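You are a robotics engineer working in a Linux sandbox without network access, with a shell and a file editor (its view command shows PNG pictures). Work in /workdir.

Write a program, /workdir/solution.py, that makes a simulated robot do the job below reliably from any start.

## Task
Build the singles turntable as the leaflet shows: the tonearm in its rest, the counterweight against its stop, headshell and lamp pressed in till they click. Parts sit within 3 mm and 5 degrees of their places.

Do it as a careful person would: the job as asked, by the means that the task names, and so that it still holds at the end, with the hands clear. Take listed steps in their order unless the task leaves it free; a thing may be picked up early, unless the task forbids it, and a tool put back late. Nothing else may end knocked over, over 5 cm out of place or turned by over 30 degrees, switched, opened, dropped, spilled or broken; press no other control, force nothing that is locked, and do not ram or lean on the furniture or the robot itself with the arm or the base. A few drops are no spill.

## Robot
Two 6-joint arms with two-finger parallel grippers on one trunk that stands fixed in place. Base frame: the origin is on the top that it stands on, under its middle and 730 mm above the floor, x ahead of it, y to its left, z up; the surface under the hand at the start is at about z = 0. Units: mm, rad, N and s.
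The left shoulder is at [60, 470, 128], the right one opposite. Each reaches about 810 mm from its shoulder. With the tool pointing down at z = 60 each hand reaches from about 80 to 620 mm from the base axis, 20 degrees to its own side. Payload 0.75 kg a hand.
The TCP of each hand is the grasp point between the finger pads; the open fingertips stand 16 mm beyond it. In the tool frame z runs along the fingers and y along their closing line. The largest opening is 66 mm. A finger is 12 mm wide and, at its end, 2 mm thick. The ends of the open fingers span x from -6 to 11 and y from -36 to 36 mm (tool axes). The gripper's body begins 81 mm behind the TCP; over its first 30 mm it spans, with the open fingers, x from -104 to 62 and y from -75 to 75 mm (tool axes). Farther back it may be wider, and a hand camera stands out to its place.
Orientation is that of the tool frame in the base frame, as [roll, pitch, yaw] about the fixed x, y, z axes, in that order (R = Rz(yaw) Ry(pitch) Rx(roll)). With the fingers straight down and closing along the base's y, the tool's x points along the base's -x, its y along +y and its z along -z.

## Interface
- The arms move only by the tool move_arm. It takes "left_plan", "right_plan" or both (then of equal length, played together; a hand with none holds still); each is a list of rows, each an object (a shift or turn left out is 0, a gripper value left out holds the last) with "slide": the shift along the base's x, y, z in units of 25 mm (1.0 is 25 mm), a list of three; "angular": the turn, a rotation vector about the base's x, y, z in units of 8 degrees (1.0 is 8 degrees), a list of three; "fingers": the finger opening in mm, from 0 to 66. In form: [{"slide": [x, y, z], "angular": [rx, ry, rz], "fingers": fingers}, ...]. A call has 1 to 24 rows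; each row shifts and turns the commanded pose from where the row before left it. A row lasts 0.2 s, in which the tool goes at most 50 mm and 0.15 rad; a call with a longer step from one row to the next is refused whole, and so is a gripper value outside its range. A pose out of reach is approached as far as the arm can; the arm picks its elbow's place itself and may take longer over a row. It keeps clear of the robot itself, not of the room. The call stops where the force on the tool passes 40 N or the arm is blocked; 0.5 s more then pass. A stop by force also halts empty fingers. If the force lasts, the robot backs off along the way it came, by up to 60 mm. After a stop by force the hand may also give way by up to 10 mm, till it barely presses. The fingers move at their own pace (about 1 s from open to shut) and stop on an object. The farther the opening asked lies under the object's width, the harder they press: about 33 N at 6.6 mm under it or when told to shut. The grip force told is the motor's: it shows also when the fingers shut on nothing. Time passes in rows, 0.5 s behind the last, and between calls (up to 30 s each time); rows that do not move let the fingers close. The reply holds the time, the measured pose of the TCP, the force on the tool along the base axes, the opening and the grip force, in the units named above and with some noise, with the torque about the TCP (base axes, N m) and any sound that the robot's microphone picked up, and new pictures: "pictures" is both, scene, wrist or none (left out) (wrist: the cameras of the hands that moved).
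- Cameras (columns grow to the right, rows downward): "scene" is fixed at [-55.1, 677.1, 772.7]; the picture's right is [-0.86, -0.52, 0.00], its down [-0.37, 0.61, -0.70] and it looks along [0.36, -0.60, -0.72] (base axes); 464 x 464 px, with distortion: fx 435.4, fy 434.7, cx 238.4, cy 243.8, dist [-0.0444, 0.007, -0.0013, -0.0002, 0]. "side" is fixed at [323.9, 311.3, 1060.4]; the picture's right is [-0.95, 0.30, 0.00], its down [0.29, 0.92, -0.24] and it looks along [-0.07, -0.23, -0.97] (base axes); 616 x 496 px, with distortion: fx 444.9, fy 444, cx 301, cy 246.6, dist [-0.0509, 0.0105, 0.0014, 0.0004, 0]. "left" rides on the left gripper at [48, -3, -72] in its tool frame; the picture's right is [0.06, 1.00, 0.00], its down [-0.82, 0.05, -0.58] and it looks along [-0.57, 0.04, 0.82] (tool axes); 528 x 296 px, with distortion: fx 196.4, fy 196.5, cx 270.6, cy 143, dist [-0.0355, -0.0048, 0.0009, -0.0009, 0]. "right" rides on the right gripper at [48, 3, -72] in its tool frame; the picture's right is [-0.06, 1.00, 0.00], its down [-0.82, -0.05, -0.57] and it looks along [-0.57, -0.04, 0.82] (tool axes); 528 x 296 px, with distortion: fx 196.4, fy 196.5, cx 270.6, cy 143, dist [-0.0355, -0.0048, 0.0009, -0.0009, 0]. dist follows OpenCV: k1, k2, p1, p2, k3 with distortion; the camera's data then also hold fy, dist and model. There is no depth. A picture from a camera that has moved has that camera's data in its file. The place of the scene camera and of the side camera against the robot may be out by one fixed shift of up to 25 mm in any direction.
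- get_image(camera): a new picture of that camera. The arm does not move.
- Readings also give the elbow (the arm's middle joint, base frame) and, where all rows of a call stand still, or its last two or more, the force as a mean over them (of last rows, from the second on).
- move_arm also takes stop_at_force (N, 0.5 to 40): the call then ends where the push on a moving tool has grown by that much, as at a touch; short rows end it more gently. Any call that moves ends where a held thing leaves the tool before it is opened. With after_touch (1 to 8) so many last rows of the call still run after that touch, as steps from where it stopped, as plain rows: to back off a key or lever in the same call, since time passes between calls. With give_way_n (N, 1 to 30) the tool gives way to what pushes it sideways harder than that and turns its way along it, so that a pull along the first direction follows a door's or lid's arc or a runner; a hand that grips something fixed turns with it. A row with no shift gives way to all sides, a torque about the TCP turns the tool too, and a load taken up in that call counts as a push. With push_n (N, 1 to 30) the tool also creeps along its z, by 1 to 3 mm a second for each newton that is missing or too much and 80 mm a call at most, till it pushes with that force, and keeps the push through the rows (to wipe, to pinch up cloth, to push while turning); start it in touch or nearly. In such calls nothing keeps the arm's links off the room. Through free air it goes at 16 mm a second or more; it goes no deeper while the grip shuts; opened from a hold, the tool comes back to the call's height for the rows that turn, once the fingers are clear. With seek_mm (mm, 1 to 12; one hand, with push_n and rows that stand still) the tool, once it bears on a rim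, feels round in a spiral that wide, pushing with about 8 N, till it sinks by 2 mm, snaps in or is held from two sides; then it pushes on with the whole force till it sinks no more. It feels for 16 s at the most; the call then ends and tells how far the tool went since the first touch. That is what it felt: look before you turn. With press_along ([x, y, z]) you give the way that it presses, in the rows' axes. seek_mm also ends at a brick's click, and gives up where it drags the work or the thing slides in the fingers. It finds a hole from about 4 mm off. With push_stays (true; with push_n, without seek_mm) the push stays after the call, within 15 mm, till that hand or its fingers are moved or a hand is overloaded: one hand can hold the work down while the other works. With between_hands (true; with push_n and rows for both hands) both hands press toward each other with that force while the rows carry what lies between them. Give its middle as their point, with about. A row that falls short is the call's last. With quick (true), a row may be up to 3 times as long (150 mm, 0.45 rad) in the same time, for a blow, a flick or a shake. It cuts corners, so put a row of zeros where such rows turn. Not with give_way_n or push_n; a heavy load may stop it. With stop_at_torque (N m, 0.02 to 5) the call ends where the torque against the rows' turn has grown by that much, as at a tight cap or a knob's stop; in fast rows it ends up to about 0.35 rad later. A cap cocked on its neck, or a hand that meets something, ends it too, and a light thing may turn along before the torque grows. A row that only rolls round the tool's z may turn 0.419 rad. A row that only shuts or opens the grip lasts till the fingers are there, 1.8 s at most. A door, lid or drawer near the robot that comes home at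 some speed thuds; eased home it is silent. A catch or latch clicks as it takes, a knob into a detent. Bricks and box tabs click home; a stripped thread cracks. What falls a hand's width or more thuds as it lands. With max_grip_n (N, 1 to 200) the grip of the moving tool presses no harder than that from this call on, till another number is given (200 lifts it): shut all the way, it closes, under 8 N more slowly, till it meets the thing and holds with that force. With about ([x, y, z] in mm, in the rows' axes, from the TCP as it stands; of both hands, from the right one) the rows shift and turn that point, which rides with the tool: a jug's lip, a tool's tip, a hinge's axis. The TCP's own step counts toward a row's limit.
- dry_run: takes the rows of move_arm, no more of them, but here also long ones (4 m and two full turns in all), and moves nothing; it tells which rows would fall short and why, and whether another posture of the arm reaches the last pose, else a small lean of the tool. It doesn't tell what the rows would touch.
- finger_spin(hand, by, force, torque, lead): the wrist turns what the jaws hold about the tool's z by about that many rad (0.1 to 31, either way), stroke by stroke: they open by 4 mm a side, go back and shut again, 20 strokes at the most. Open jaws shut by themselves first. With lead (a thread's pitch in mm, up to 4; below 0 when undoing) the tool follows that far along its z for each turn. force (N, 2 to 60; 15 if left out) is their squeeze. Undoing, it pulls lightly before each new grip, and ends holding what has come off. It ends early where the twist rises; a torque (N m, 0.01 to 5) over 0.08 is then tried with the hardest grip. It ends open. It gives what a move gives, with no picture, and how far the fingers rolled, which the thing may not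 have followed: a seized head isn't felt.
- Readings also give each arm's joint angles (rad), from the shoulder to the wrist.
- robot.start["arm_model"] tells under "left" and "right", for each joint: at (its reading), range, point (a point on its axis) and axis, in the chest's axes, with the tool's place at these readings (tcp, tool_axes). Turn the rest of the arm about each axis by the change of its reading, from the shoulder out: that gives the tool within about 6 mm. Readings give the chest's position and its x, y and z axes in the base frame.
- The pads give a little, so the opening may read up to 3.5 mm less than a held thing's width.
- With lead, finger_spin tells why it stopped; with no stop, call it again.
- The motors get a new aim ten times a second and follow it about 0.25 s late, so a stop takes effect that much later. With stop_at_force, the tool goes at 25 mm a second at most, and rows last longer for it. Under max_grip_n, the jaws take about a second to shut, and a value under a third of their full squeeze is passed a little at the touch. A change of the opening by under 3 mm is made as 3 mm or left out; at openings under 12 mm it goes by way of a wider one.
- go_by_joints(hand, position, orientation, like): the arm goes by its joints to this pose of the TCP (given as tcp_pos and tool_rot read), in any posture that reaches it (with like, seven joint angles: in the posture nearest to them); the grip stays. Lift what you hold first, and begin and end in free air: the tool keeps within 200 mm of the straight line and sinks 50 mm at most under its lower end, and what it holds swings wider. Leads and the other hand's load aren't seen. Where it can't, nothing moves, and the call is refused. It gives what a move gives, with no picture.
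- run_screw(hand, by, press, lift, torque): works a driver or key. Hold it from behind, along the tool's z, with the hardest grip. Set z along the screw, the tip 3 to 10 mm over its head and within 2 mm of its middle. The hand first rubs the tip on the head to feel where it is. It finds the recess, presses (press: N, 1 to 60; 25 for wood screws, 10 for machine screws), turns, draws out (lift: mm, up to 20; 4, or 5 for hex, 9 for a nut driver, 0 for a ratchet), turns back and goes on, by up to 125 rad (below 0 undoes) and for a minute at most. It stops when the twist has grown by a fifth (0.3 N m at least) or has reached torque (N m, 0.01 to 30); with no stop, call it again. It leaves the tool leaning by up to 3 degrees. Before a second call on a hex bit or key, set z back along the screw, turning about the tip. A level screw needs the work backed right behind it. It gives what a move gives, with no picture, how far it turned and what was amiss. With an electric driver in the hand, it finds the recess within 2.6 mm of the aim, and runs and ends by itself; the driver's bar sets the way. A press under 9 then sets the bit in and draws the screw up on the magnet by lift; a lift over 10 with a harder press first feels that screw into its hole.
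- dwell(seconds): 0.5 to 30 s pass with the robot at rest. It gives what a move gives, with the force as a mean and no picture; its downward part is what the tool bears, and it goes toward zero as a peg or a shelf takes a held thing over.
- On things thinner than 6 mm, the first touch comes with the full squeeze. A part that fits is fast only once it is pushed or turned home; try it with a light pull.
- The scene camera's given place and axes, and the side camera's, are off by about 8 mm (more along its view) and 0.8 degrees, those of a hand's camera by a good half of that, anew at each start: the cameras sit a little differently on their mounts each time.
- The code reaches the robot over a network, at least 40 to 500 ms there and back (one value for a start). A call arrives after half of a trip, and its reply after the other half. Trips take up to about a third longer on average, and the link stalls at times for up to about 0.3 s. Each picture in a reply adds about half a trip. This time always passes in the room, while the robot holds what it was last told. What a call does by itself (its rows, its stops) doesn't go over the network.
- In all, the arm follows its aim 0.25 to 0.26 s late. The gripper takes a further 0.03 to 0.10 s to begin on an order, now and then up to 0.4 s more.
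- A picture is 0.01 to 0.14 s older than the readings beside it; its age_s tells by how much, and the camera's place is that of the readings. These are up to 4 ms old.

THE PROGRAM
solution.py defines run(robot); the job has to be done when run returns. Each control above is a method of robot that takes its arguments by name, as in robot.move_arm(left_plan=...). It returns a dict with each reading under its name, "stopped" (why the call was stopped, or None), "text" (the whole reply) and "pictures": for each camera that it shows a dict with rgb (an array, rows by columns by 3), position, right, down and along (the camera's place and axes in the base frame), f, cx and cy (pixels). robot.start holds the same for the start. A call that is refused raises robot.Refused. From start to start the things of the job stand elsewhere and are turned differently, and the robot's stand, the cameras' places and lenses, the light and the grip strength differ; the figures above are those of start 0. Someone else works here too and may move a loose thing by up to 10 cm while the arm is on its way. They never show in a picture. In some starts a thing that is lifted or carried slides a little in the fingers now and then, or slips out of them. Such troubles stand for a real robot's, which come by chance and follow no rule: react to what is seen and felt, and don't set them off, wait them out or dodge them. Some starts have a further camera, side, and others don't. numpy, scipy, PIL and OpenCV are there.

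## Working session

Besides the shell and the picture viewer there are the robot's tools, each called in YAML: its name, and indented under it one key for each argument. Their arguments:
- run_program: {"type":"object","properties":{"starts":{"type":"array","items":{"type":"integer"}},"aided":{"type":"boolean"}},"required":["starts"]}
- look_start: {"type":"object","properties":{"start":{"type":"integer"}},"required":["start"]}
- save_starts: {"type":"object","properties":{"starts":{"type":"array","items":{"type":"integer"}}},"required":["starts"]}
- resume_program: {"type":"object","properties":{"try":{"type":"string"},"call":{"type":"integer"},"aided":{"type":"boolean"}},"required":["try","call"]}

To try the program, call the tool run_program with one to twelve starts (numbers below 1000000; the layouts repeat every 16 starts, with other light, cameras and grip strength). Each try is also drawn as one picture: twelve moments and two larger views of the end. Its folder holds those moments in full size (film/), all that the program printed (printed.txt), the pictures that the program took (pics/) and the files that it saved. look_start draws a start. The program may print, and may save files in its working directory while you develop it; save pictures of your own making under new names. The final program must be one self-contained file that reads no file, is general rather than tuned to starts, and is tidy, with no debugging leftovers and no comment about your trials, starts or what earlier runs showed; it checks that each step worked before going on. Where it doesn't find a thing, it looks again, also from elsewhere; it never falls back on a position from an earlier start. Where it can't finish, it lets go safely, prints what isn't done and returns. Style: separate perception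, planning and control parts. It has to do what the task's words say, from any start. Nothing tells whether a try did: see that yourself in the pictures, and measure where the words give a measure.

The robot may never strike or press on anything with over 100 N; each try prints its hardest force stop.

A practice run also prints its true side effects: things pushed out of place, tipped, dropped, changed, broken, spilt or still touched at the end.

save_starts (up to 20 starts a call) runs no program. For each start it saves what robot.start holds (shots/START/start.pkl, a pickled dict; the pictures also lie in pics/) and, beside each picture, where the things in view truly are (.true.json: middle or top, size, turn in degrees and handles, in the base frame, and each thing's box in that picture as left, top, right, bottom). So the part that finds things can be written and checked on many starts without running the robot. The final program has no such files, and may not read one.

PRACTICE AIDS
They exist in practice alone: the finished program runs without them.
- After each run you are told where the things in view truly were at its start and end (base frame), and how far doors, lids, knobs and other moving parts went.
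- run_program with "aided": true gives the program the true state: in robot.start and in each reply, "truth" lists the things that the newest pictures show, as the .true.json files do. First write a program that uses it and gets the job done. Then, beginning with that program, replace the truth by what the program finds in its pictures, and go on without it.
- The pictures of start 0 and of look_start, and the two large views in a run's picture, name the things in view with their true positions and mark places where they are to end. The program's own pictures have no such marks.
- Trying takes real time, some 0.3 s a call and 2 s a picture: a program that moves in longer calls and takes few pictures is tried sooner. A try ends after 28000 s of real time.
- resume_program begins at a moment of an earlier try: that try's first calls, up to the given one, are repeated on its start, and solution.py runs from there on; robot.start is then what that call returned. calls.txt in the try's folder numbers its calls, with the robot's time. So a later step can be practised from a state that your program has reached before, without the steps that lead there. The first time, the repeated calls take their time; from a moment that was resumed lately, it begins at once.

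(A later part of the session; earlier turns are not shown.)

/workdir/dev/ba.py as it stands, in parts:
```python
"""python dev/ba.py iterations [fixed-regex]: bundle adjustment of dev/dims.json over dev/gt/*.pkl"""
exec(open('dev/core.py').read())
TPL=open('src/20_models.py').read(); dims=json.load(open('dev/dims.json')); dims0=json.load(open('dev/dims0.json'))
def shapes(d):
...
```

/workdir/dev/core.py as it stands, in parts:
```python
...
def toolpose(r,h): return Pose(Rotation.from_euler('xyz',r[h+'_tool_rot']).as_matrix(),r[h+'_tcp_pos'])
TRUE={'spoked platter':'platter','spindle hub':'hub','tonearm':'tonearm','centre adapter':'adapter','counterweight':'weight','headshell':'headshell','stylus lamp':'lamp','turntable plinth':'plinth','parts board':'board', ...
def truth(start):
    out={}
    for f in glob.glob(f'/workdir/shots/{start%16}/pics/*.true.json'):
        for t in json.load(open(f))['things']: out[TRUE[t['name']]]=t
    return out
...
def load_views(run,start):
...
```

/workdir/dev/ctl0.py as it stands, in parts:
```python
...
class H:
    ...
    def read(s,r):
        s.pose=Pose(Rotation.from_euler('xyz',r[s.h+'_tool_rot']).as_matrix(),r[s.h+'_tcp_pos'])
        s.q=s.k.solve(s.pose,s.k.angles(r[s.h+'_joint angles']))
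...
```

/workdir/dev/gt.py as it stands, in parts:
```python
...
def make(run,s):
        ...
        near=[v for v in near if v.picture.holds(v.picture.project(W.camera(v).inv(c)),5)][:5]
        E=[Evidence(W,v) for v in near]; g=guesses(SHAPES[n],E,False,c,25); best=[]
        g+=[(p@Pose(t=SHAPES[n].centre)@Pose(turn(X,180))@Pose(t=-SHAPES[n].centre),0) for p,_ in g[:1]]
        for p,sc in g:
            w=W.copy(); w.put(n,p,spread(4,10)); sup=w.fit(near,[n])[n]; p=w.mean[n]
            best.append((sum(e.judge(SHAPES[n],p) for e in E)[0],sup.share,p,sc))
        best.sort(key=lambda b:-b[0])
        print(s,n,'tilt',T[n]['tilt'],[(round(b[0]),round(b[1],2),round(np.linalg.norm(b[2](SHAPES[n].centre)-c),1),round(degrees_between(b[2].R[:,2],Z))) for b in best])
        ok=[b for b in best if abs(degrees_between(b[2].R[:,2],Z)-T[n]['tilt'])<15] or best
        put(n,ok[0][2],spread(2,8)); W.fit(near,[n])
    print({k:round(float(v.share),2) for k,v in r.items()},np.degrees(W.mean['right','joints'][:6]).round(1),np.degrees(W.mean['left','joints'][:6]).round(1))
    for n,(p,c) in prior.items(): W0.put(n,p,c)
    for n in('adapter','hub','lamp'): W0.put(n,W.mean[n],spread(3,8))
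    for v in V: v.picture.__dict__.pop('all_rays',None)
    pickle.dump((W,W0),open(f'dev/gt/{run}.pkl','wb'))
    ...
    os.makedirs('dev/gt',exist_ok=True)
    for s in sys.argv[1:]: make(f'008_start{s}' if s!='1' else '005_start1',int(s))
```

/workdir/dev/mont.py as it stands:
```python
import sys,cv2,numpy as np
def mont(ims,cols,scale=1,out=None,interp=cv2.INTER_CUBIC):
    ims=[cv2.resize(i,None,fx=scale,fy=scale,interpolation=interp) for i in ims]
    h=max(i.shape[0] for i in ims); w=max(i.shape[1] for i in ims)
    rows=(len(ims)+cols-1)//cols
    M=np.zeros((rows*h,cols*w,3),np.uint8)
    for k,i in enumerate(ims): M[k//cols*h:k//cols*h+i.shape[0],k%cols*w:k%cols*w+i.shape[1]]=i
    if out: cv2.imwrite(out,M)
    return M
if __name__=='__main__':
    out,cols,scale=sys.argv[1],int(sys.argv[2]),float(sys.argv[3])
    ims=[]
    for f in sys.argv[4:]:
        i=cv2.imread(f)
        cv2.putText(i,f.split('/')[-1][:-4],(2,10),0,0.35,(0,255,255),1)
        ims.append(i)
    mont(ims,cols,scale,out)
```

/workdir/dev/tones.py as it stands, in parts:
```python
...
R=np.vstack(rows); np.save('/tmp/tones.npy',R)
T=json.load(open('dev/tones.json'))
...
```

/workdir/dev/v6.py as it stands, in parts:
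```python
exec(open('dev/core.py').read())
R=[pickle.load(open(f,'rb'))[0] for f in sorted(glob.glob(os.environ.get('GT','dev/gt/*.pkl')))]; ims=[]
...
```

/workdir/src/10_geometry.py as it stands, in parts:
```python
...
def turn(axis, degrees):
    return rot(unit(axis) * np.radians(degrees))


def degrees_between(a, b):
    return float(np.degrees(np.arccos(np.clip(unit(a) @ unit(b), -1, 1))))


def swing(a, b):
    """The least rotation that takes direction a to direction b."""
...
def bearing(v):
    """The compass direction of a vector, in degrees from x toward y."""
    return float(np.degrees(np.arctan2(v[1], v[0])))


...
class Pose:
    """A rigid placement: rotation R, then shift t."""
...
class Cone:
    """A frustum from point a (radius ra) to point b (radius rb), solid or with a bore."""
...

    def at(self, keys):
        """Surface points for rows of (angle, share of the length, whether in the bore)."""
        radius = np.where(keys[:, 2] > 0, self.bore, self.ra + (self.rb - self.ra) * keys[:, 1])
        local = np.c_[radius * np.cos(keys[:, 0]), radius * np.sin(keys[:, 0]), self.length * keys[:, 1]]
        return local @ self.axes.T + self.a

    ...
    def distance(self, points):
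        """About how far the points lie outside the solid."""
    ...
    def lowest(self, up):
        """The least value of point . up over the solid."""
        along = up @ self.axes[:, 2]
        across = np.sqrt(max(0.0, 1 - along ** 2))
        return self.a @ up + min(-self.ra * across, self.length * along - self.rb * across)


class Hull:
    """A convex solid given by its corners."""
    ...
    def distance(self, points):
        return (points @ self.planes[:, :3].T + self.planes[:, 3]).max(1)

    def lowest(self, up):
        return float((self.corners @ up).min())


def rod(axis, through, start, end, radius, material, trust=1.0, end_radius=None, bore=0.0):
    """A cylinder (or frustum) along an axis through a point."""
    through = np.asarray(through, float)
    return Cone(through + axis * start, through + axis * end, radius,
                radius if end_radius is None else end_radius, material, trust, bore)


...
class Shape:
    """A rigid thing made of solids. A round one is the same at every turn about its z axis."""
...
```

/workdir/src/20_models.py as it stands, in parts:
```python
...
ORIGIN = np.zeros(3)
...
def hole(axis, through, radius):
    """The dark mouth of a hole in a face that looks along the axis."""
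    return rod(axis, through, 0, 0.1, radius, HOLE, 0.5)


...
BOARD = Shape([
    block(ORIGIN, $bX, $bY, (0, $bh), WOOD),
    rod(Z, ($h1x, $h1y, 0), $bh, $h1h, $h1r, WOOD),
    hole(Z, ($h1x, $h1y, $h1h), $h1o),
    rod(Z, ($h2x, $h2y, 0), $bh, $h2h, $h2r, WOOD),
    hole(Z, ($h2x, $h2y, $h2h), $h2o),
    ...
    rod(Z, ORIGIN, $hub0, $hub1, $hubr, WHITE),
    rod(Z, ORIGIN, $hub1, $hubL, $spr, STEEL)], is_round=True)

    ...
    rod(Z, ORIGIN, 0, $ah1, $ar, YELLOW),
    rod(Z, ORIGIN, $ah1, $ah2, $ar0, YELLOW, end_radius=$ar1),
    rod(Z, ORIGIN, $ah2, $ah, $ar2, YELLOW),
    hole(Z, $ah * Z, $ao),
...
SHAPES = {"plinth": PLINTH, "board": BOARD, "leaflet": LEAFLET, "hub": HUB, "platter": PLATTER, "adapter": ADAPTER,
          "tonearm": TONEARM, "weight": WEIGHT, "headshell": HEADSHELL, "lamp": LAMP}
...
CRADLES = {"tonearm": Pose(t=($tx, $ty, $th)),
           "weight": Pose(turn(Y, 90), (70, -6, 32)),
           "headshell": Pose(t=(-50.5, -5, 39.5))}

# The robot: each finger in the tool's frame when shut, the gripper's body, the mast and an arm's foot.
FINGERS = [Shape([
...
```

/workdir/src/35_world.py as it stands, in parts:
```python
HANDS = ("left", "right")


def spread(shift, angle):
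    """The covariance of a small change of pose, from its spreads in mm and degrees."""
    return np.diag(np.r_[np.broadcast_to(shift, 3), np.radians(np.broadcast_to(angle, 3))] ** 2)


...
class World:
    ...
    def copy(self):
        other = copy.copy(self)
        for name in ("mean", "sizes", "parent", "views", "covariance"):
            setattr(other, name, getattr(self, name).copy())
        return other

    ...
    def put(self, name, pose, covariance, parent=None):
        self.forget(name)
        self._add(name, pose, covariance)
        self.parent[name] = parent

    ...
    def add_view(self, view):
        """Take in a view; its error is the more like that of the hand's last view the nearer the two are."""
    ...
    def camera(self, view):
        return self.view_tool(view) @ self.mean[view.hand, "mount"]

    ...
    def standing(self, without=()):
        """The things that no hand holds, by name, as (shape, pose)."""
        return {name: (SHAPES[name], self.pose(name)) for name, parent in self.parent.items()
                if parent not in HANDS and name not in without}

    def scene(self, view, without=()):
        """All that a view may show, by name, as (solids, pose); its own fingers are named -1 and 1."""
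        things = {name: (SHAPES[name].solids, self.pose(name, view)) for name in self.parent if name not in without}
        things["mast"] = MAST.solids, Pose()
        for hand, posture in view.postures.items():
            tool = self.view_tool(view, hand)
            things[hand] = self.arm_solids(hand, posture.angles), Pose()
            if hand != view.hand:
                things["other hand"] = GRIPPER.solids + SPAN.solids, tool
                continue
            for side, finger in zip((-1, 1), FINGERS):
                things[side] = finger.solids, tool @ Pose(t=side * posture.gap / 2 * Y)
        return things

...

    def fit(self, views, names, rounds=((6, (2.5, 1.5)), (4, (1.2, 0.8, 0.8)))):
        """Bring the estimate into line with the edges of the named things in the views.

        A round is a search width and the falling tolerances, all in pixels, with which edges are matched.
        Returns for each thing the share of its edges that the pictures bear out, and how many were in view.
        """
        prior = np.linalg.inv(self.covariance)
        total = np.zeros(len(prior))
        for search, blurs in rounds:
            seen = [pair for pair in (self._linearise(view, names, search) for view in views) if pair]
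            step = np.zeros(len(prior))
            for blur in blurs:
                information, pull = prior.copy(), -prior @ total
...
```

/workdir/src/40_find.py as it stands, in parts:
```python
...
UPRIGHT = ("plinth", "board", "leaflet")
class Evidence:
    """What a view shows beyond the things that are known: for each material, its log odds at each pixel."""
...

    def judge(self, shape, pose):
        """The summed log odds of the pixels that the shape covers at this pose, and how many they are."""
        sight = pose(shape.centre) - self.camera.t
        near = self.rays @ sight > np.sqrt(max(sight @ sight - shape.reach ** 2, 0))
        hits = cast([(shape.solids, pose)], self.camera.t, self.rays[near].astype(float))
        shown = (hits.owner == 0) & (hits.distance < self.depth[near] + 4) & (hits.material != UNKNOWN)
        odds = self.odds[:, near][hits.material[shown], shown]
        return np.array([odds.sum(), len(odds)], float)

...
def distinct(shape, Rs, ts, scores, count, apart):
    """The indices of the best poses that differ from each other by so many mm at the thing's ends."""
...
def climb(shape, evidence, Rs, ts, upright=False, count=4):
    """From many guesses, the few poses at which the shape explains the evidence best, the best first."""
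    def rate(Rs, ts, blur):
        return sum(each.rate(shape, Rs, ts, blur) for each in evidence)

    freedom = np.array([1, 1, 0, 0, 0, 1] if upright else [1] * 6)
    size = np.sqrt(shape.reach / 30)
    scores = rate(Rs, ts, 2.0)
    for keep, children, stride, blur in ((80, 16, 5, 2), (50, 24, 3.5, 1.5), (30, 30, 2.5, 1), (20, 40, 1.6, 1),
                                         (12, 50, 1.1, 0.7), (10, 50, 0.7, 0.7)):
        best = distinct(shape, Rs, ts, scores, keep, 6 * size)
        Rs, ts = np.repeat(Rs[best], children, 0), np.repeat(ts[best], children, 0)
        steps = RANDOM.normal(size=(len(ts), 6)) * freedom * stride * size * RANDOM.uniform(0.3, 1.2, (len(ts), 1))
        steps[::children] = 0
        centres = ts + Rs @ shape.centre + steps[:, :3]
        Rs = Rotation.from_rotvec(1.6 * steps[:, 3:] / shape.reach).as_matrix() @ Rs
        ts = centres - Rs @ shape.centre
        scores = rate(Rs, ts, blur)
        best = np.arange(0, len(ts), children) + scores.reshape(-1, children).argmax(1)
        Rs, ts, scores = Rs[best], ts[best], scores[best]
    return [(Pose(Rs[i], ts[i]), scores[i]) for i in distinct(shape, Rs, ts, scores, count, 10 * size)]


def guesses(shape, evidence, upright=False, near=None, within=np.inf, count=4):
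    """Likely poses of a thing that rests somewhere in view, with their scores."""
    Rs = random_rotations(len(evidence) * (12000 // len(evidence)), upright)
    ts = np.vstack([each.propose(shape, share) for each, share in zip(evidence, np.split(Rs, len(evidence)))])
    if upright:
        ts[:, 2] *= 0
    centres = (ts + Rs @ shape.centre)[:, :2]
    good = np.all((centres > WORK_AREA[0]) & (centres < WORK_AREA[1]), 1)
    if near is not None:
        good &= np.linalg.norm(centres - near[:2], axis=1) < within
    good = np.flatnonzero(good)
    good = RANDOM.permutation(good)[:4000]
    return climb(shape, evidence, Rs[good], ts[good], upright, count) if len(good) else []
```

View /workdir/pics/m.png

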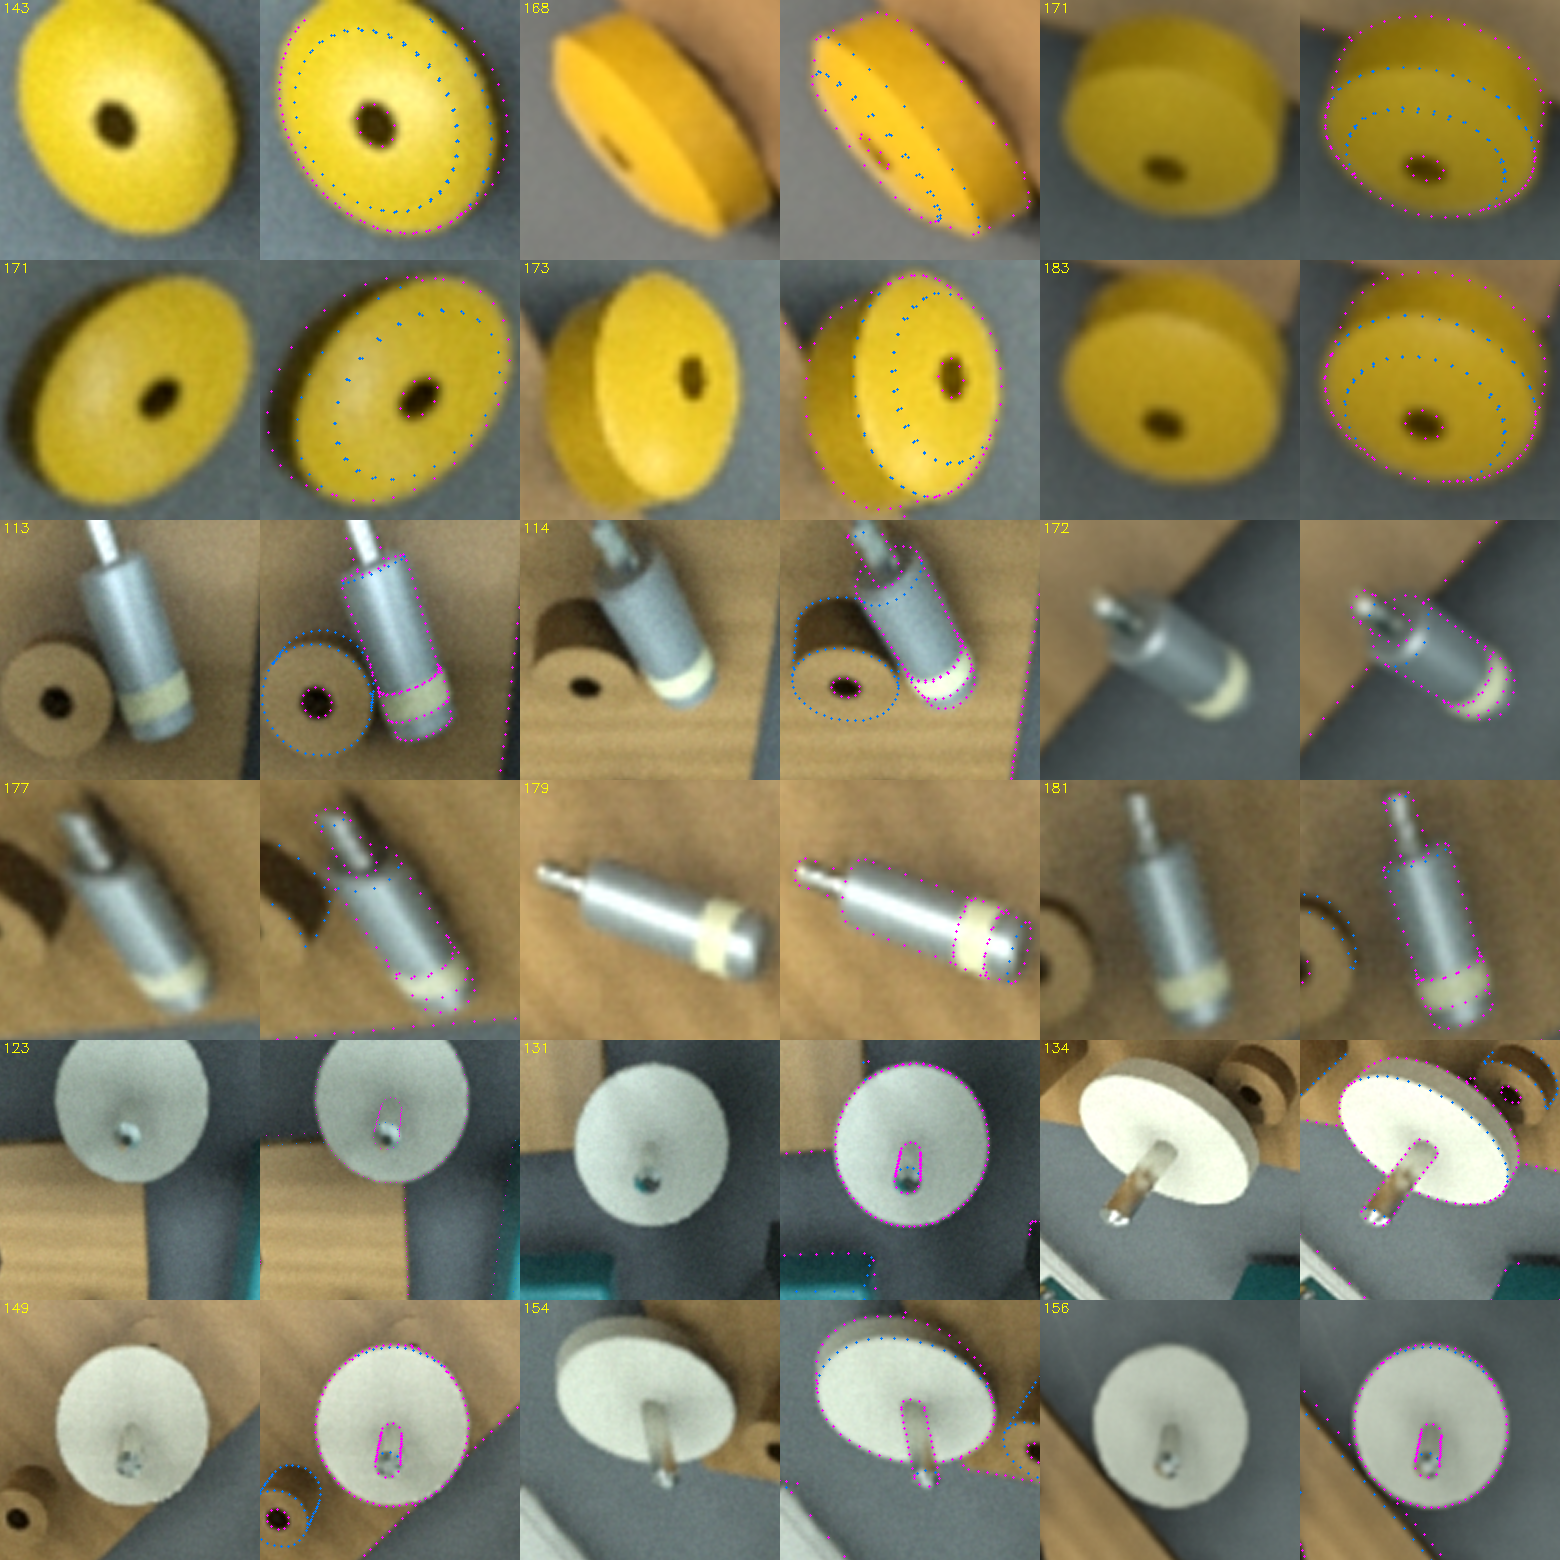

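```bash
cd /workdir && python - <<'E'
import json
s=open('src/20_models.py').read()
s=s.replace('''    rod(Z, ORIGIN, $ah1, $ah2, $ar0, YELLOW, end_radius=$ar1),
    rod(Z, ORIGIN, $ah2, $ah, $ar2, YELLOW),''','''    rod(Z, ORIGIN, $ah1, $ah2, $ar, YELLOW, 0.3, $ar1),
    rod(Z, ORIGIN, $ah2, $ah, $ar1, YELLOW, 0.3, $ar2),''')
s=s.replace("rod(Z, ORIGIN, $hub1, $hubL, $spr, STEEL)]","rod(Z, ORIGIN, $hub1, $hubT, $spr, STEEL),\n    rod(Z, ORIGIN, $hubT, $hubL, $spr, STEEL, 0.5, $sptip)]")
s=s.replace("HOLE, 0.5)","HOLE)")
open('src/20_models.py','w').write(s)
d=json.load(open('dev/dims.json')); d.update(ah1=10.3,ar1=11,ah2=13.5,ar2=4.5,ah=14.8,lpr=2,hubT=74.5,hubL=77,sptip=1.8); json.dump(d,open('dev/dims.json','w')); json.dump(d,open('dev/dims0.json','w'))
s=open('dev/gt.py').read()
s=s.replace("ok=[b for b in best if abs(degrees_between(b[2].R[:,2],Z)-T[n]['tilt'])<15] or best","ok=sorted(best,key=lambda b:abs(degrees_between(b[2].R[:,2],Z)-T[n]['tilt'])/4+np.linalg.norm(b[2](SHAPES[n].centre)-c)-5*b[1])")
open('dev/gt.py','w').write(s)
E
export OMP_NUM_THREADS=1 OPENBLAS_NUM_THREADS=1; (python dev/gt.py 2 3 4 7 1 > /tmp/a.txt 2>&1 & python dev/gt.py 9 10 14 15 > /tmp/b.txt 2>&1; wait); cat /tmp/a.txt /tmp/b.txt | sed 's/np.float64//g' | grep -v -e lamp -e plinth| cut -c1-120; python dev/ba.py 5 'bX|bY|bh|fx|Pb0|Lh|ar1|ar2|sptip'; python dev/tones.py w >/dev/null
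```

```text
[(array([552., -16.,   0.]), 13, 102670), (array([568., -35.,   0.]), -1, 96722), (array([595., -10.,   0.]), -1, 88449)
2 adapter tilt 180 [(9704, (0.66), (1.6), 176), (9652, (0.63), (1.8), 169), (9566, (0.62), (2.6), 164), (9513, (0.6), (3
2 hub tilt 0 [(14010, (0.68), (3.5), 177), (13984, (0.77), (1.0), 0), (13485, (0.5), (2.4), 15), (12522, (0.5), (1.3), 1
3 adapter tilt 0 [(9620, (0.76), (1.5), 1), (9496, (0.7), (4.7), 179), (9460, (0.68), (4.9), 179), (9177, (0.59), (5.4),
3 hub tilt 0 [(12315, (0.78), (1.5), 0), (12236, (0.78), (5.5), 179), (12174, (0.65), (4.9), 179), (10605, (0.5), (2.5),
4 adapter tilt 38 [(10290, (0.65), (3.3), 145), (10021, (0.6), (2.1), 27), (8695, (0.48), (7.2), 142), (8472, (0.47), (8
4 hub tilt 0 [(29755, (0.78), (0.9), 0), (26700, (0.5), (1.3), 17), (26077, (0.48), (3.8), 177), (25346, (0.46), (1.2), 
7 adapter tilt 41 [(8060, (0.67), (1.4), 38), (7783, (0.59), (2.7), 142), (6733, (0.4), (5.2), 118), (6617, (0.36), (7.9
7 hub tilt 0 [(18253, (0.76), (1.4), 1), (17812, (0.59), (1.1), 7), (17633, (0.55), (2.6), 173), (17266, (0.54), (1.6), 
1 adapter tilt 0 [(8001, (0.58), (2.0), 171), (7926, (0.5), (0.4), 171), (7915, (0.68), (5.4), 178), (7878, (0.64), (1.9
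1 hub tilt 0 [(36614, (0.73), (1.4), 0), (36455, (0.65), (4.8), 180), (31518, (0.41), (1.0), 29), (31190, (0.4), (3.7), 
9 adapter tilt 35 [(11252, (0.71), (0.8), 34), (10967, (0.59), (3.8), 147), (9838, (0.46), (6.3), 169), (9321, (0.41), (
9 hub tilt 0 [(21463, (0.76), (0.9), 1), (21022, (0.71), (1.4), 5), (20322, (0.58), (1.2), 20), (20102, (0.49), (4.3), 1
10 adapter tilt 0 [(10121, (0.49), (1.3), 170), (9751, (0.54), (2.0), 168), (9720, (0.7), (0.6), 2), (9624, (0.61), (3.2
10 hub tilt 28 [(23224, (0.6), (1.5), 29), (22159, (0.54), (2.7), 24), (22045, (0.55), (1.3), 38), (21681, (0.48), (1.5)
14 adapter tilt 0 [(7012, (0.52), (2.5), 169), (6879, (0.52), (2.3), 170), (6838, (0.56), (1.9), 1), (6787, (0.51), (1.6
14 hub tilt 90 [(12002, (0.63), (4.5), 93), (11982, (0.65), (1.2), 88), (11855, (0.55), (3.8), 89), (11057, (0.45), (1.0
[(array([558.,  78.,   0.]), 16, 153756), (array([549.,  78.,   0.]), 7, 149954), (array([559.,  52.,   0.]), -6, 130441
15 adapter tilt 31 [(9493, (0.67), (1.3), 29), (9213, (0.58), (2.9), 153), (8477, (0.49), (5.8), 171), (8385, (0.42), (8
15 hub tilt 54 [(19921, (0.76), (0.9), 55), (19895, (0.66), (0.4), 56), (19366, (0.7), (5.1), 125), (15089, (0.38), (1.7
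0 share 0.783 step 2.13
1 share 0.750 step 1.83
2 share 0.750 step 1.71
3 share 0.734 step 1.62
4 share 0.735 step 0.75
ph=45.8 pz0=10.0(0.3) px=116.2 py=148.6 bx=5.3 by=40.4 matr=90.9 bearr=11.6 bearh=4.4 bearo=4.1 sx=-96.8 sy=-34.6 sr=9.2 sh=12.1 vx=70.7 vy=-104.8 flr=20.4 flh=6.3 vr=14.6 vh=26.0 pinr=4.8 pinh=46.9 rx=-21.6 ry=-104.8 rr=3.6 rh=47.1 rw=7.6 rt=3.7 rb=51.2 rm=6.9 rp=1.1 rtop=60.9 h1x=70.6 h1y=65.5 h1r=11.8 h1h=48.3 h1o=4.2 h2x=-4.7 h2y=65.4 h2r=11.9 h2h=30.3 h2o=3.2 tx=55.2(0.3) ty=-76.6(0.3) tr=13.5 th=25.4(0.5) kx=-78.1(0.3) ky=-5.1 kX=18.8(0.3) kY=11.7 kh=23.5(0.4) Lx0=-91.7(0.4) Lx1=50.7(0.9) Lw=209.8(0.3) hubr=25.0 hub0=29.6(0.3) hub1=41.3(0.3) spr=3.3 shr=3.2 hubL=77.2(0.3) Pbh=25.3 Pbr=20.1 Po=3.3 Psw=8.2 Psz0=14.2(0.3) Psz1=25.4 Pm0=24.3 Pr=84.9 Pi=73.1 Ph=24.8 Pmr=85.1 Pmi=73.0 ar=18.5 ah=14.8(2.0) ah1=9.9 ah2=15.4(0.3) ao=3.2(2.0) ao0=3.4 Hr=12.9 Hh=37.7 tz=29.4 tubr=4.2 fr0=-125.5 fr1=-108.9 frr=7.7 st1=19.7 str=7.7 stubr=4.8 stub1=48.8 cwr=15.8 cwh=10.3 cwo=5.0 hs0=-48.4(0.4) hs1=-10.7(0.4) hsw=9.4 hsz0=1.5(0.4) hsz1=4.3 hb0=-44.3(0.5) hb1=-12.7(0.5) hbw=8.1 hbz=-14.6 cl0=-11.9(0.4) cl1=-4.7(0.4) clr=6.6 plr=3.5 pl1=5.7(0.4) lr=6.9 l0=11.4 l1=34.2 l2=40.5 lL=45.3 lpr=1.7 lbr=7.4 lcr=6.7 Wx0=-98.8(0.6) Wx1=97.1(1.2) Wx2=6.3(0.9) Wh=184.3(1.2) Wy=209.1 hubT=74.7(0.4)
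wander rms [0.54 0.73 0.54 0.14 0.12 0.13]
joints mean [ 0.46 -0.05 -0.29 -1.27  0.12  0.65  0.   -0.06 -0.07  0.11 -0.02  0.  ] sd [1.07 0.46 0.58 2.76 1.22 1.53 0.   0.16 0.18 0.18 0.14 0.  ]
tool mean [ 1.83  0.71 -0.55  0.01 -0.01  0.04] sd [1.14 1.37 1.37 0.19 0.16 0.09]
mount [-1.32  0.17  0.05 -0.06 -0.02  0.01] [3.8  3.05 4.67 0.24 0.24 0.38]
```

```bash
cd /workdir && python - <<'E'
import json
d=json.load(open('dev/dims.json')); d.update(ah2=13.4,ah=14.8,Psw=7.8,Psz1=24.6,Psz0=13.5); json.dump(d,open('dev/dims.json','w'))
s=open('src/20_models.py').read()
s=s.replace('''# The robot: each finger''','''STOCKED_BOARD = Shape(BOARD.solids + [solid.placed(pose) for name, pose in CRADLES.items()
                                      for solid in SHAPES[name].solids])

# The middle of each round part's bulk on its axis: turned end over end about it, the part looks much the same.
BULK = {"hub": 35.5, "adapter": 5.0, "lamp": 28.0}

# The robot: each finger''')
open('src/20_models.py','w').write(s)
s=open('src/10_geometry.py').read()
s=s.replace('''    def at(self, keys):
        """Surface points''','''    def placed(self, pose):
        return Cone(pose(self.a), pose(2 * self.centre - self.a), self.ra, self.rb, self.material, self.trust, self.bore)

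    def at(self, keys):
        """Surface points''')
s=s.replace('''    def at(self, keys):
        """Edge points''','''    def placed(self, pose):
        return Hull(pose(self.corners), self.material, self.trust)

    def at(self, keys):
        """Edge points''')
s+='''

def gap_between(first, second, enough=30.0):
    """About the least distance between two (shape, pose) pairs, if that is under enough."""
    least = enough
    apart = np.linalg.norm(first[1](first[0].centre) - second[1](second[0].centre))
    if apart < first[0].reach + second[0].reach + enough:
        for (shape, pose), (other, other_pose) in ((first, second), (second, first)):
            points = (pose.inv @ other_pose)(other.points)
            points = points[np.all((points > shape.low - least) & (points < shape.high + least), 1)]
            if len(points):
                least = min(least, shape.distance(points).min())
    return float(least)


def height_over_table(shape, pose):
    return pose.t[2] + shape.lowest(pose.R[2])
'''
open('src/10_geometry.py','w').write(s)
E
cat >> src/40_find.py <<'E'


@dataclass
class Sighting:
    """A pose of a thing, with the estimate that holds it and how well the views bear it out."""
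    world: World
    support: Support
    odds: float
    pixels: float
    merit: float

    @property
    def sound(self):
        return self.support.share > 0.4 and self.odds > 0.4 * self.pixels > 0


def weigh(world, name, pose, views, evidence, rounds):
    """Try a pose of a thing that stands free: fit it to the views in a copy of the world, and rate the result."""
    world, shape = world.copy(), SHAPES[name]
    world.put(name, pose, spread((15, 15, 0.05), (0.02, 0.02, 5)) if name in UPRIGHT else spread(4, 12))
    support = world.fit(views, [name], rounds)[name]
    pose = world.mean[name]
    odds, pixels = sum(each.judge(shape, pose, world.camera(view)) for each, view in zip(evidence, views))
    gap = min([height_over_table(shape, pose)]
              + [gap_between((shape, pose), other) for other in world.standing([name]).values()])
    merit = odds / 25 + support.count * (support.share - 0.4) - min(max(abs(gap) - 1, 0) ** 2, 40)
    return Sighting(world, support, odds, pixels, merit)


def flipped(name, pose):
    middle = Pose(t=BULK[name] * Z)
    return pose @ middle @ Pose(turn(X, 180)) @ middle.inv


def sight(world, name, views, near=None, within=np.inf, rounds=NEAR):
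    """The likely poses of a thing that stands free somewhere in the views, the likeliest first."""
    evidence = [Evidence(world, view, [name]) for view in views]
    shape = STOCKED_BOARD if name == "board" else SHAPES[name]
    poses = guesses(shape, evidence, name in UPRIGHT, near, within)
    if name in world.parent:
        poses.append(world.pose(name))
    found = [weigh(world, name, pose, views, evidence, rounds) for pose in poses]
    for _ in range(2 if found and name in BULK else 0):
        best = max(found, key=lambda each: each.merit).world.pose(name)
        level = Pose(swing(best.R[:, 2], np.sign(best.R[2, 2]) * Z))
        middle = Pose(t=best(BULK[name] * Z))
        for pose in (flipped(name, best), middle @ level @ middle.inv @ best):
            found.append(weigh(world, name, pose, views, evidence, rounds))
    return sorted(found, key=lambda each: -each.merit)
E
python - <<'E'
s=open('/workdir/src/40_find.py').read()
s=s.replace('''    def judge(self, shape, pose):
        """The summed log odds of the pixels that the shape covers at this pose, and how many they are."""
        sight = pose(shape.centre) - self.camera.t
        near = self.rays @ sight > np.sqrt(max(sight @ sight - shape.reach ** 2, 0))
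''','''    def judge(self, shape, pose, camera):
        """The summed log odds of the pixels that the shape covers, seen from camera, and how many they are."""
        pose = self.camera @ camera.inv @ pose
        offset = pose(shape.centre) - self.camera.t
        near = self.rays @ offset > np.sqrt(max(offset @ offset - shape.reach ** 2, 0))
''')
s=s.replace("return [(Pose(Rs[i], ts[i]), scores[i]) for i in distinct(shape, Rs, ts, scores, count, 10 * size)]","return [Pose(Rs[i], ts[i]) for i in distinct(shape, Rs, ts, scores, count, 10 * size)]").replace("in view, with their scores.","in view.")
open('/workdir/src/40_find.py','w').write(s)
s=open('/workdir/src/35_world.py').read()
s=s.replace("rounds=((6, (2.5, 1.5)), (4, (1.2, 0.8, 0.8)))","rounds=NEAR").replace('''HANDS = ("left", "right")
''','''HANDS = ("left", "right")

# Rounds of a fit: each is a search width and the falling tolerances with which edges are matched, in pixels.
NEAR = ((9, (4, 2.5, 1.8)), (5, (1.8, 1.3)), (4, (1, 0.8, 0.8)))
FAR = ((36, (20, 14, 10)), (20, (9, 6, 4))) + NEAR
''').replace('''        A round is a search width and the falling tolerances, all in pixels, with which edges are matched.
''','').replace('''in the views.

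        Returns''','''in the views.

        Returns''')
open('/workdir/src/35_world.py','w').write(s)
E
cat > dev/t6.py <<'E'
exec(open('dev/core.py').read())
for s in map(int,sys.argv[1:]):
    W,V=load_views(f'008_start{s}',s); S=[v for v in V if v.tag=='survey']; T=truth(s); t0=time.time()
    def rep(n,F,k=3):
        def one(f):
            p=f.world.pose(n); c=p(SHAPES[n].centre); d=c-T[n]['centre'] if n in T else c
            return f"[{np.linalg.norm(d[:2] if n in UPRIGHT else d):.1f} a{bearing(p.R[:,0])-(T[n]['yaw']+90 if n in T else 0) if n not in BULK else degrees_between(p.R[:,2],Z)-T[n]['tilt']:.0f} m{f.merit:.0f} s{f.support.share:.2f} o{f.odds/max(f.pixels,1):.1f}]"
        G=F[:1]
        for f in F[1:]:
            if all(np.linalg.norm(g.world.pose(n).t-f.world.pose(n).t)>12 or (n not in BULK and degrees_between(g.world.pose(n).R[:,0],f.world.pose(n).R[:,0])>20) for g in G): G.append(f)
        print(s,'%3.0fs'%(time.time()-t0),n[:7].ljust(7),' '.join(one(f) for f in G[:k]),flush=True)
    for v in S: W.add_view(v)
    W.fit(S,[-1,1],FAR[1:])
    for n in('plinth','board','leaflet'):
        F=sight(W,n,S,rounds=FAR); W=F[0].world
        if os.environ.get('V'): rep(n,F)
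        else: rep(n,F,2)
        if n=='board':
            for m,c in CRADLES.items(): W.put(m,W.pose('board')@c,spread(2,2))
            W.fit(S,list(CRADLES))
    for n in('platter','hub','adapter','lamp'):
        F=sight(W,n,S); W=F[0].world; rep(n,F,2)
    for n,tag in(('hub','spindle hub'),('adapter','centre adapter'),('lamp','stylus lamp')):
        C=[v for v in V if v.tag=='close '+tag]
        for v in C: W.add_view(v); W.fit([v],[m for m in W.parent if m!=n]+[-1,1])
        F=sight(W,n,C,W.pose(n)(SHAPES[n].centre),50); W=F[0].world; rep(n,F)
E
export OMP_NUM_THREADS=1 OPENBLAS_NUM_THREADS=1; (python dev/t6.py 2 3 4 7 > /tmp/a.txt 2>&1 & python dev/t6.py 9 10 14 15 > /tmp/b.txt 2>&1; wait); cat /tmp/a.txt /tmp/b.txt
```

```text
2   9s plinth  [3.5 a0 m12001 s0.75 o2.9] [18.0 a34 m8378 s0.43 o2.1]
2  16s board   [2.0 a1 m4179 s0.73 o2.5] [1.9 a-179 m4085 s0.59 o2.4]
2  23s leaflet [594.2 a3 m2752 s0.79 o1.0]
2  29s platter [420.2 a180 m-36 s0.15 o0.3] [633.1 a1 m-51 s0.11 o0.0]
2  35s hub     [3.2 a0 m284 s0.77 o2.2] [6.7 a179 m256 s0.77 o2.2]
2  40s adapter [2.5 a-3 m109 s0.65 o2.4]
2  45s lamp    [604.9 a-79 m19 s0.45 o0.9] [603.5 a-15 m2 s0.52 o1.3]
2  47s hub     [3.6 a0 m631 s0.78 o2.6] [6.7 a180 m608 s0.78 o2.6] [3.3 a20 m559 s0.58 o2.4]
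2  49s adapter [2.5 a-5 m245 s0.62 o2.6]
2  50s lamp    [606.3 a-78 m-2 s0.25 o-0.8] [608.2 a77 m-39 s0.62 o-0.6]
3   9s plinth  [2.5 a0 m10952 s0.76 o2.9] [17.4 a-35 m6852 s0.40 o2.0]
3  16s board   [3.9 a0 m5070 s0.75 o2.6] [4.2 a-180 m4946 s0.62 o2.6]
3  23s leaflet [1.1 a0 m1593 s0.76 o0.7]
3  29s platter [208.3 a-25 m-40 s0.00 o0.0] [104.5 a-5 m-41 s0.00 o-1.5]
3  35s hub     [2.7 a1 m226 s0.74 o2.0] [7.0 a180 m196 s0.75 o2.0]
3  40s adapter [3.1 a1 m113 s0.70 o2.0]
3  45s lamp    [461.4 a-19 m8 s0.46 o1.4] [465.7 a20 m8 s0.45 o1.5]
3  47s hub     [1.9 a0 m480 s0.78 o2.5] [6.2 a180 m457 s0.78 o2.6] [5.7 a46 m321 s0.40 o2.0]
3  49s adapter [3.0 a2 m260 s0.73 o2.8]
3  50s lamp    [487.1 a-80 m-23 s0.32 o-0.8] [494.3 a-8 m-33 s0.76 o-0.9] [483.7 a3 m-34 s0.68 o-0.7]
4   9s plinth  [5.3 a-0 m10709 s0.73 o2.9]
4  16s board   [5.9 a-0 m4058 s0.66 o2.2] [6.3 a180 m3984 s0.54 o2.2]
4  24s leaflet [6.8 a-0 m2743 s0.75 o1.0]
4  29s platter [237.7 a-253 m-40 s0.00 o0.0] [977.2 a-188 m-40 s0.00 o0.0]
4  35s hub     [5.9 a0 m297 s0.74 o1.9] [8.0 a179 m269 s0.75 o1.9]
4  40s adapter [5.8 a-1 m84 s0.65 o1.6]
4  45s lamp    [583.8 a-82 m35 s0.53 o1.1] [588.6 a-15 m8 s0.52 o1.5]
4  47s hub     [6.1 a0 m713 s0.78 o2.4] [8.5 a179 m677 s0.77 o2.4] [6.7 a29 m558 s0.50 o2.1]
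4  49s adapter [5.8 a-3 m227 s0.75 o2.3]
4  51s lamp    [582.1 a-74 m-1 s0.54 o-0.8] [580.1 a76 m-30 s0.46 o-1.0]
7   9s plinth  [3.6 a0 m12168 s0.74 o2.8] [32.2 a34 m7918 s0.41 o2.0]
7  16s board   [4.1 a0 m4940 s0.67 o2.5] [4.4 a-180 m4824 s0.52 o2.5]
7  24s leaflet [3.2 a-0 m3167 s0.75 o0.8] [44.8 a-20 m1997 s0.26 o0.6]
7  29s platter [104.0 a-201 m-28 s0.43 o0.2] [107.2 a-114 m-71 s0.32 o-0.1]
7  35s hub     [3.0 a1 m127 s0.71 o1.4] [5.9 a179 m106 s0.74 o1.4]
7  41s adapter [4.8 a-2 m91 s0.63 o1.6]
7  46s lamp    [569.7 a-128 m20 s0.43 o1.2] [573.3 a-57 m19 s0.42 o1.4]
7  48s hub     [3.3 a0 m738 s0.78 o2.6] [6.1 a179 m716 s0.77 o2.6] [3.1 a18 m662 s0.56 o2.5]
7  50s adapter [4.9 a-3 m246 s0.67 o2.4]
7  51s lamp    [614.4 a-24 m7 s0.54 o0.2] [616.1 a-32 m5 s0.47 o0.5] [624.1 a-71 m1 s0.56 o-0.7]
9  10s plinth  [6.5 a0 m11909 s0.73 o2.9] [24.0 a36 m8090 s0.42 o2.1]
9  17s board   [3.3 a1 m4751 s0.70 o2.5] [3.2 a181 m4653 s0.56 o2.5]
9  24s leaflet [10.7 a0 m3415 s0.74 o1.1]
9  29s platter [1004.4 a-167 m-64 s0.32 o-0.3] [980.3 a-184 m-73 s0.27 o-0.3]
9  35s hub     [2.8 a0 m292 s0.69 o2.6] [6.8 a179 m268 s0.71 o2.6]
9  40s adapter [4.2 a-2 m135 s0.69 o1.9]
9  45s lamp    [444.5 a77 m32 s0.51 o0.9] [440.7 a8 m17 s0.53 o1.4]
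9  47s hub     [3.3 a0 m716 s0.78 o2.8] [6.9 a179 m687 s0.78 o2.8] [3.7 a23 m628 s0.56 o2.6]
9  49s adapter [4.5 a-1 m231 s0.70 o2.4]
9  51s lamp    [461.8 a70 m4 s0.52 o0.9] [467.6 a73 m2 s0.48 o1.0] [443.6 a78 m-14 s0.58 o0.3]
10   9s plinth  [5.5 a-0 m9816 s0.75 o2.8] [18.6 a-38 m6059 s0.41 o1.9]
10  16s board   [5.3 a-0 m4303 s0.69 o2.4] [5.2 a-180 m4221 s0.59 o2.4]
10  23s leaflet [6.9 a-1 m3257 s0.73 o0.9] [48.0 a-13 m2274 s0.34 o0.8]
10  29s platter [366.3 a-15 m-40 s0.77 o0.0] [883.8 a57 m-40 s0.00 o0.0]
10  35s hub     [6.4 a-1 m241 s0.74 o1.7] [10.9 a124 m221 s0.75 o1.7]
10  40s adapter [4.7 a1 m105 s0.69 o2.3]
10  45s lamp    [550.0 a18 m-13 s0.42 o1.0] [544.0 a-24 m-13 s0.41 o1.0]
10  47s hub     [6.2 a1 m540 s0.74 o2.4] [10.6 a122 m526 s0.73 o2.4] [7.7 a-3 m480 s0.55 o2.2]
10  49s adapter [4.3 a2 m189 s0.69 o2.3] [5.5 a173 m179 s0.54 o2.4]
10  51s lamp    [567.5 a87 m-3 s0.44 o-0.5] [562.2 a-11 m-34 s0.52 o0.5] [570.9 a8 m-34 s0.51 o0.7]
14   9s plinth  [2.8 a0 m10174 s0.62 o2.7] [23.2 a-22 m6564 s0.29 o1.8]
14  17s board   [4.0 a0 m4529 s0.55 o2.3] [4.2 a-180 m4410 s0.44 o2.3]
14  24s leaflet [2.5 a-0 m1473 s0.75 o0.7]
14  29s platter [1030.0 a94 m-32 s0.30 o0.3] [897.1 a-15 m-40 s0.00 o0.0]
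14  35s hub     [3.7 a-0 m148 s0.65 o1.6] [3.2 a1 m144 s0.62 o1.5]
14  40s adapter [9.9 a4 m52 s0.38 o1.8] [12.0 a132 m33 s0.30 o1.8]
14  45s lamp    [3.9 a5 m67 s0.57 o1.0] [4.1 a15 m39 s0.56 o0.8]
14  47s hub     [3.1 a-1 m314 s0.66 o1.9] [2.9 a2 m308 s0.64 o1.9] [7.3 a33 m145 s0.32 o1.4]
14  49s adapter [3.2 a2 m232 s0.57 o2.4] [3.0 a171 m231 s0.49 o2.6]
14  51s lamp    [3.3 a4 m101 s0.67 o1.6] [12.8 a-3 m10 s0.43 o0.2] [10.2 a83 m-30 s0.38 o0.4]
15   9s plinth  [277.6 a0 m11687 s0.74 o2.9] [318.3 a34 m7881 s0.40 o2.0]
15  16s board   [3.6 a-0 m4361 s0.66 o2.4] [3.8 a-180 m4254 s0.52 o2.3]
15  24s leaflet [575.4 a8 m3646 s0.73 o1.0]
15  30s platter [975.0 a-222 m-40 s0.00 o0.0] [403.6 a-258 m-40 s0.00 o0.0]
15  36s hub     [2.5 a-0 m314 s0.76 o2.1] [7.6 a75 m294 s0.73 o2.0]
15  41s adapter [4.3 a-1 m88 s0.63 o2.1]
15  46s lamp    [544.1 a-86 m15 s0.39 o1.0] [549.7 a-7 m-1 s0.48 o1.3]
15  49s hub     [2.8 a1 m516 s0.78 o2.3] [7.9 a71 m495 s0.75 o2.2] [3.7 a-28 m286 s0.38 o1.5]
15  50s adapter [3.8 a-2 m233 s0.67 o2.5]
15  52s lamp    [580.2 a-1 m-0 s0.45 o0.3] [586.8 a-4 m-5 s0.48 o-0.1] [545.7 a-82 m-6 s0.28 o-0.5]
```

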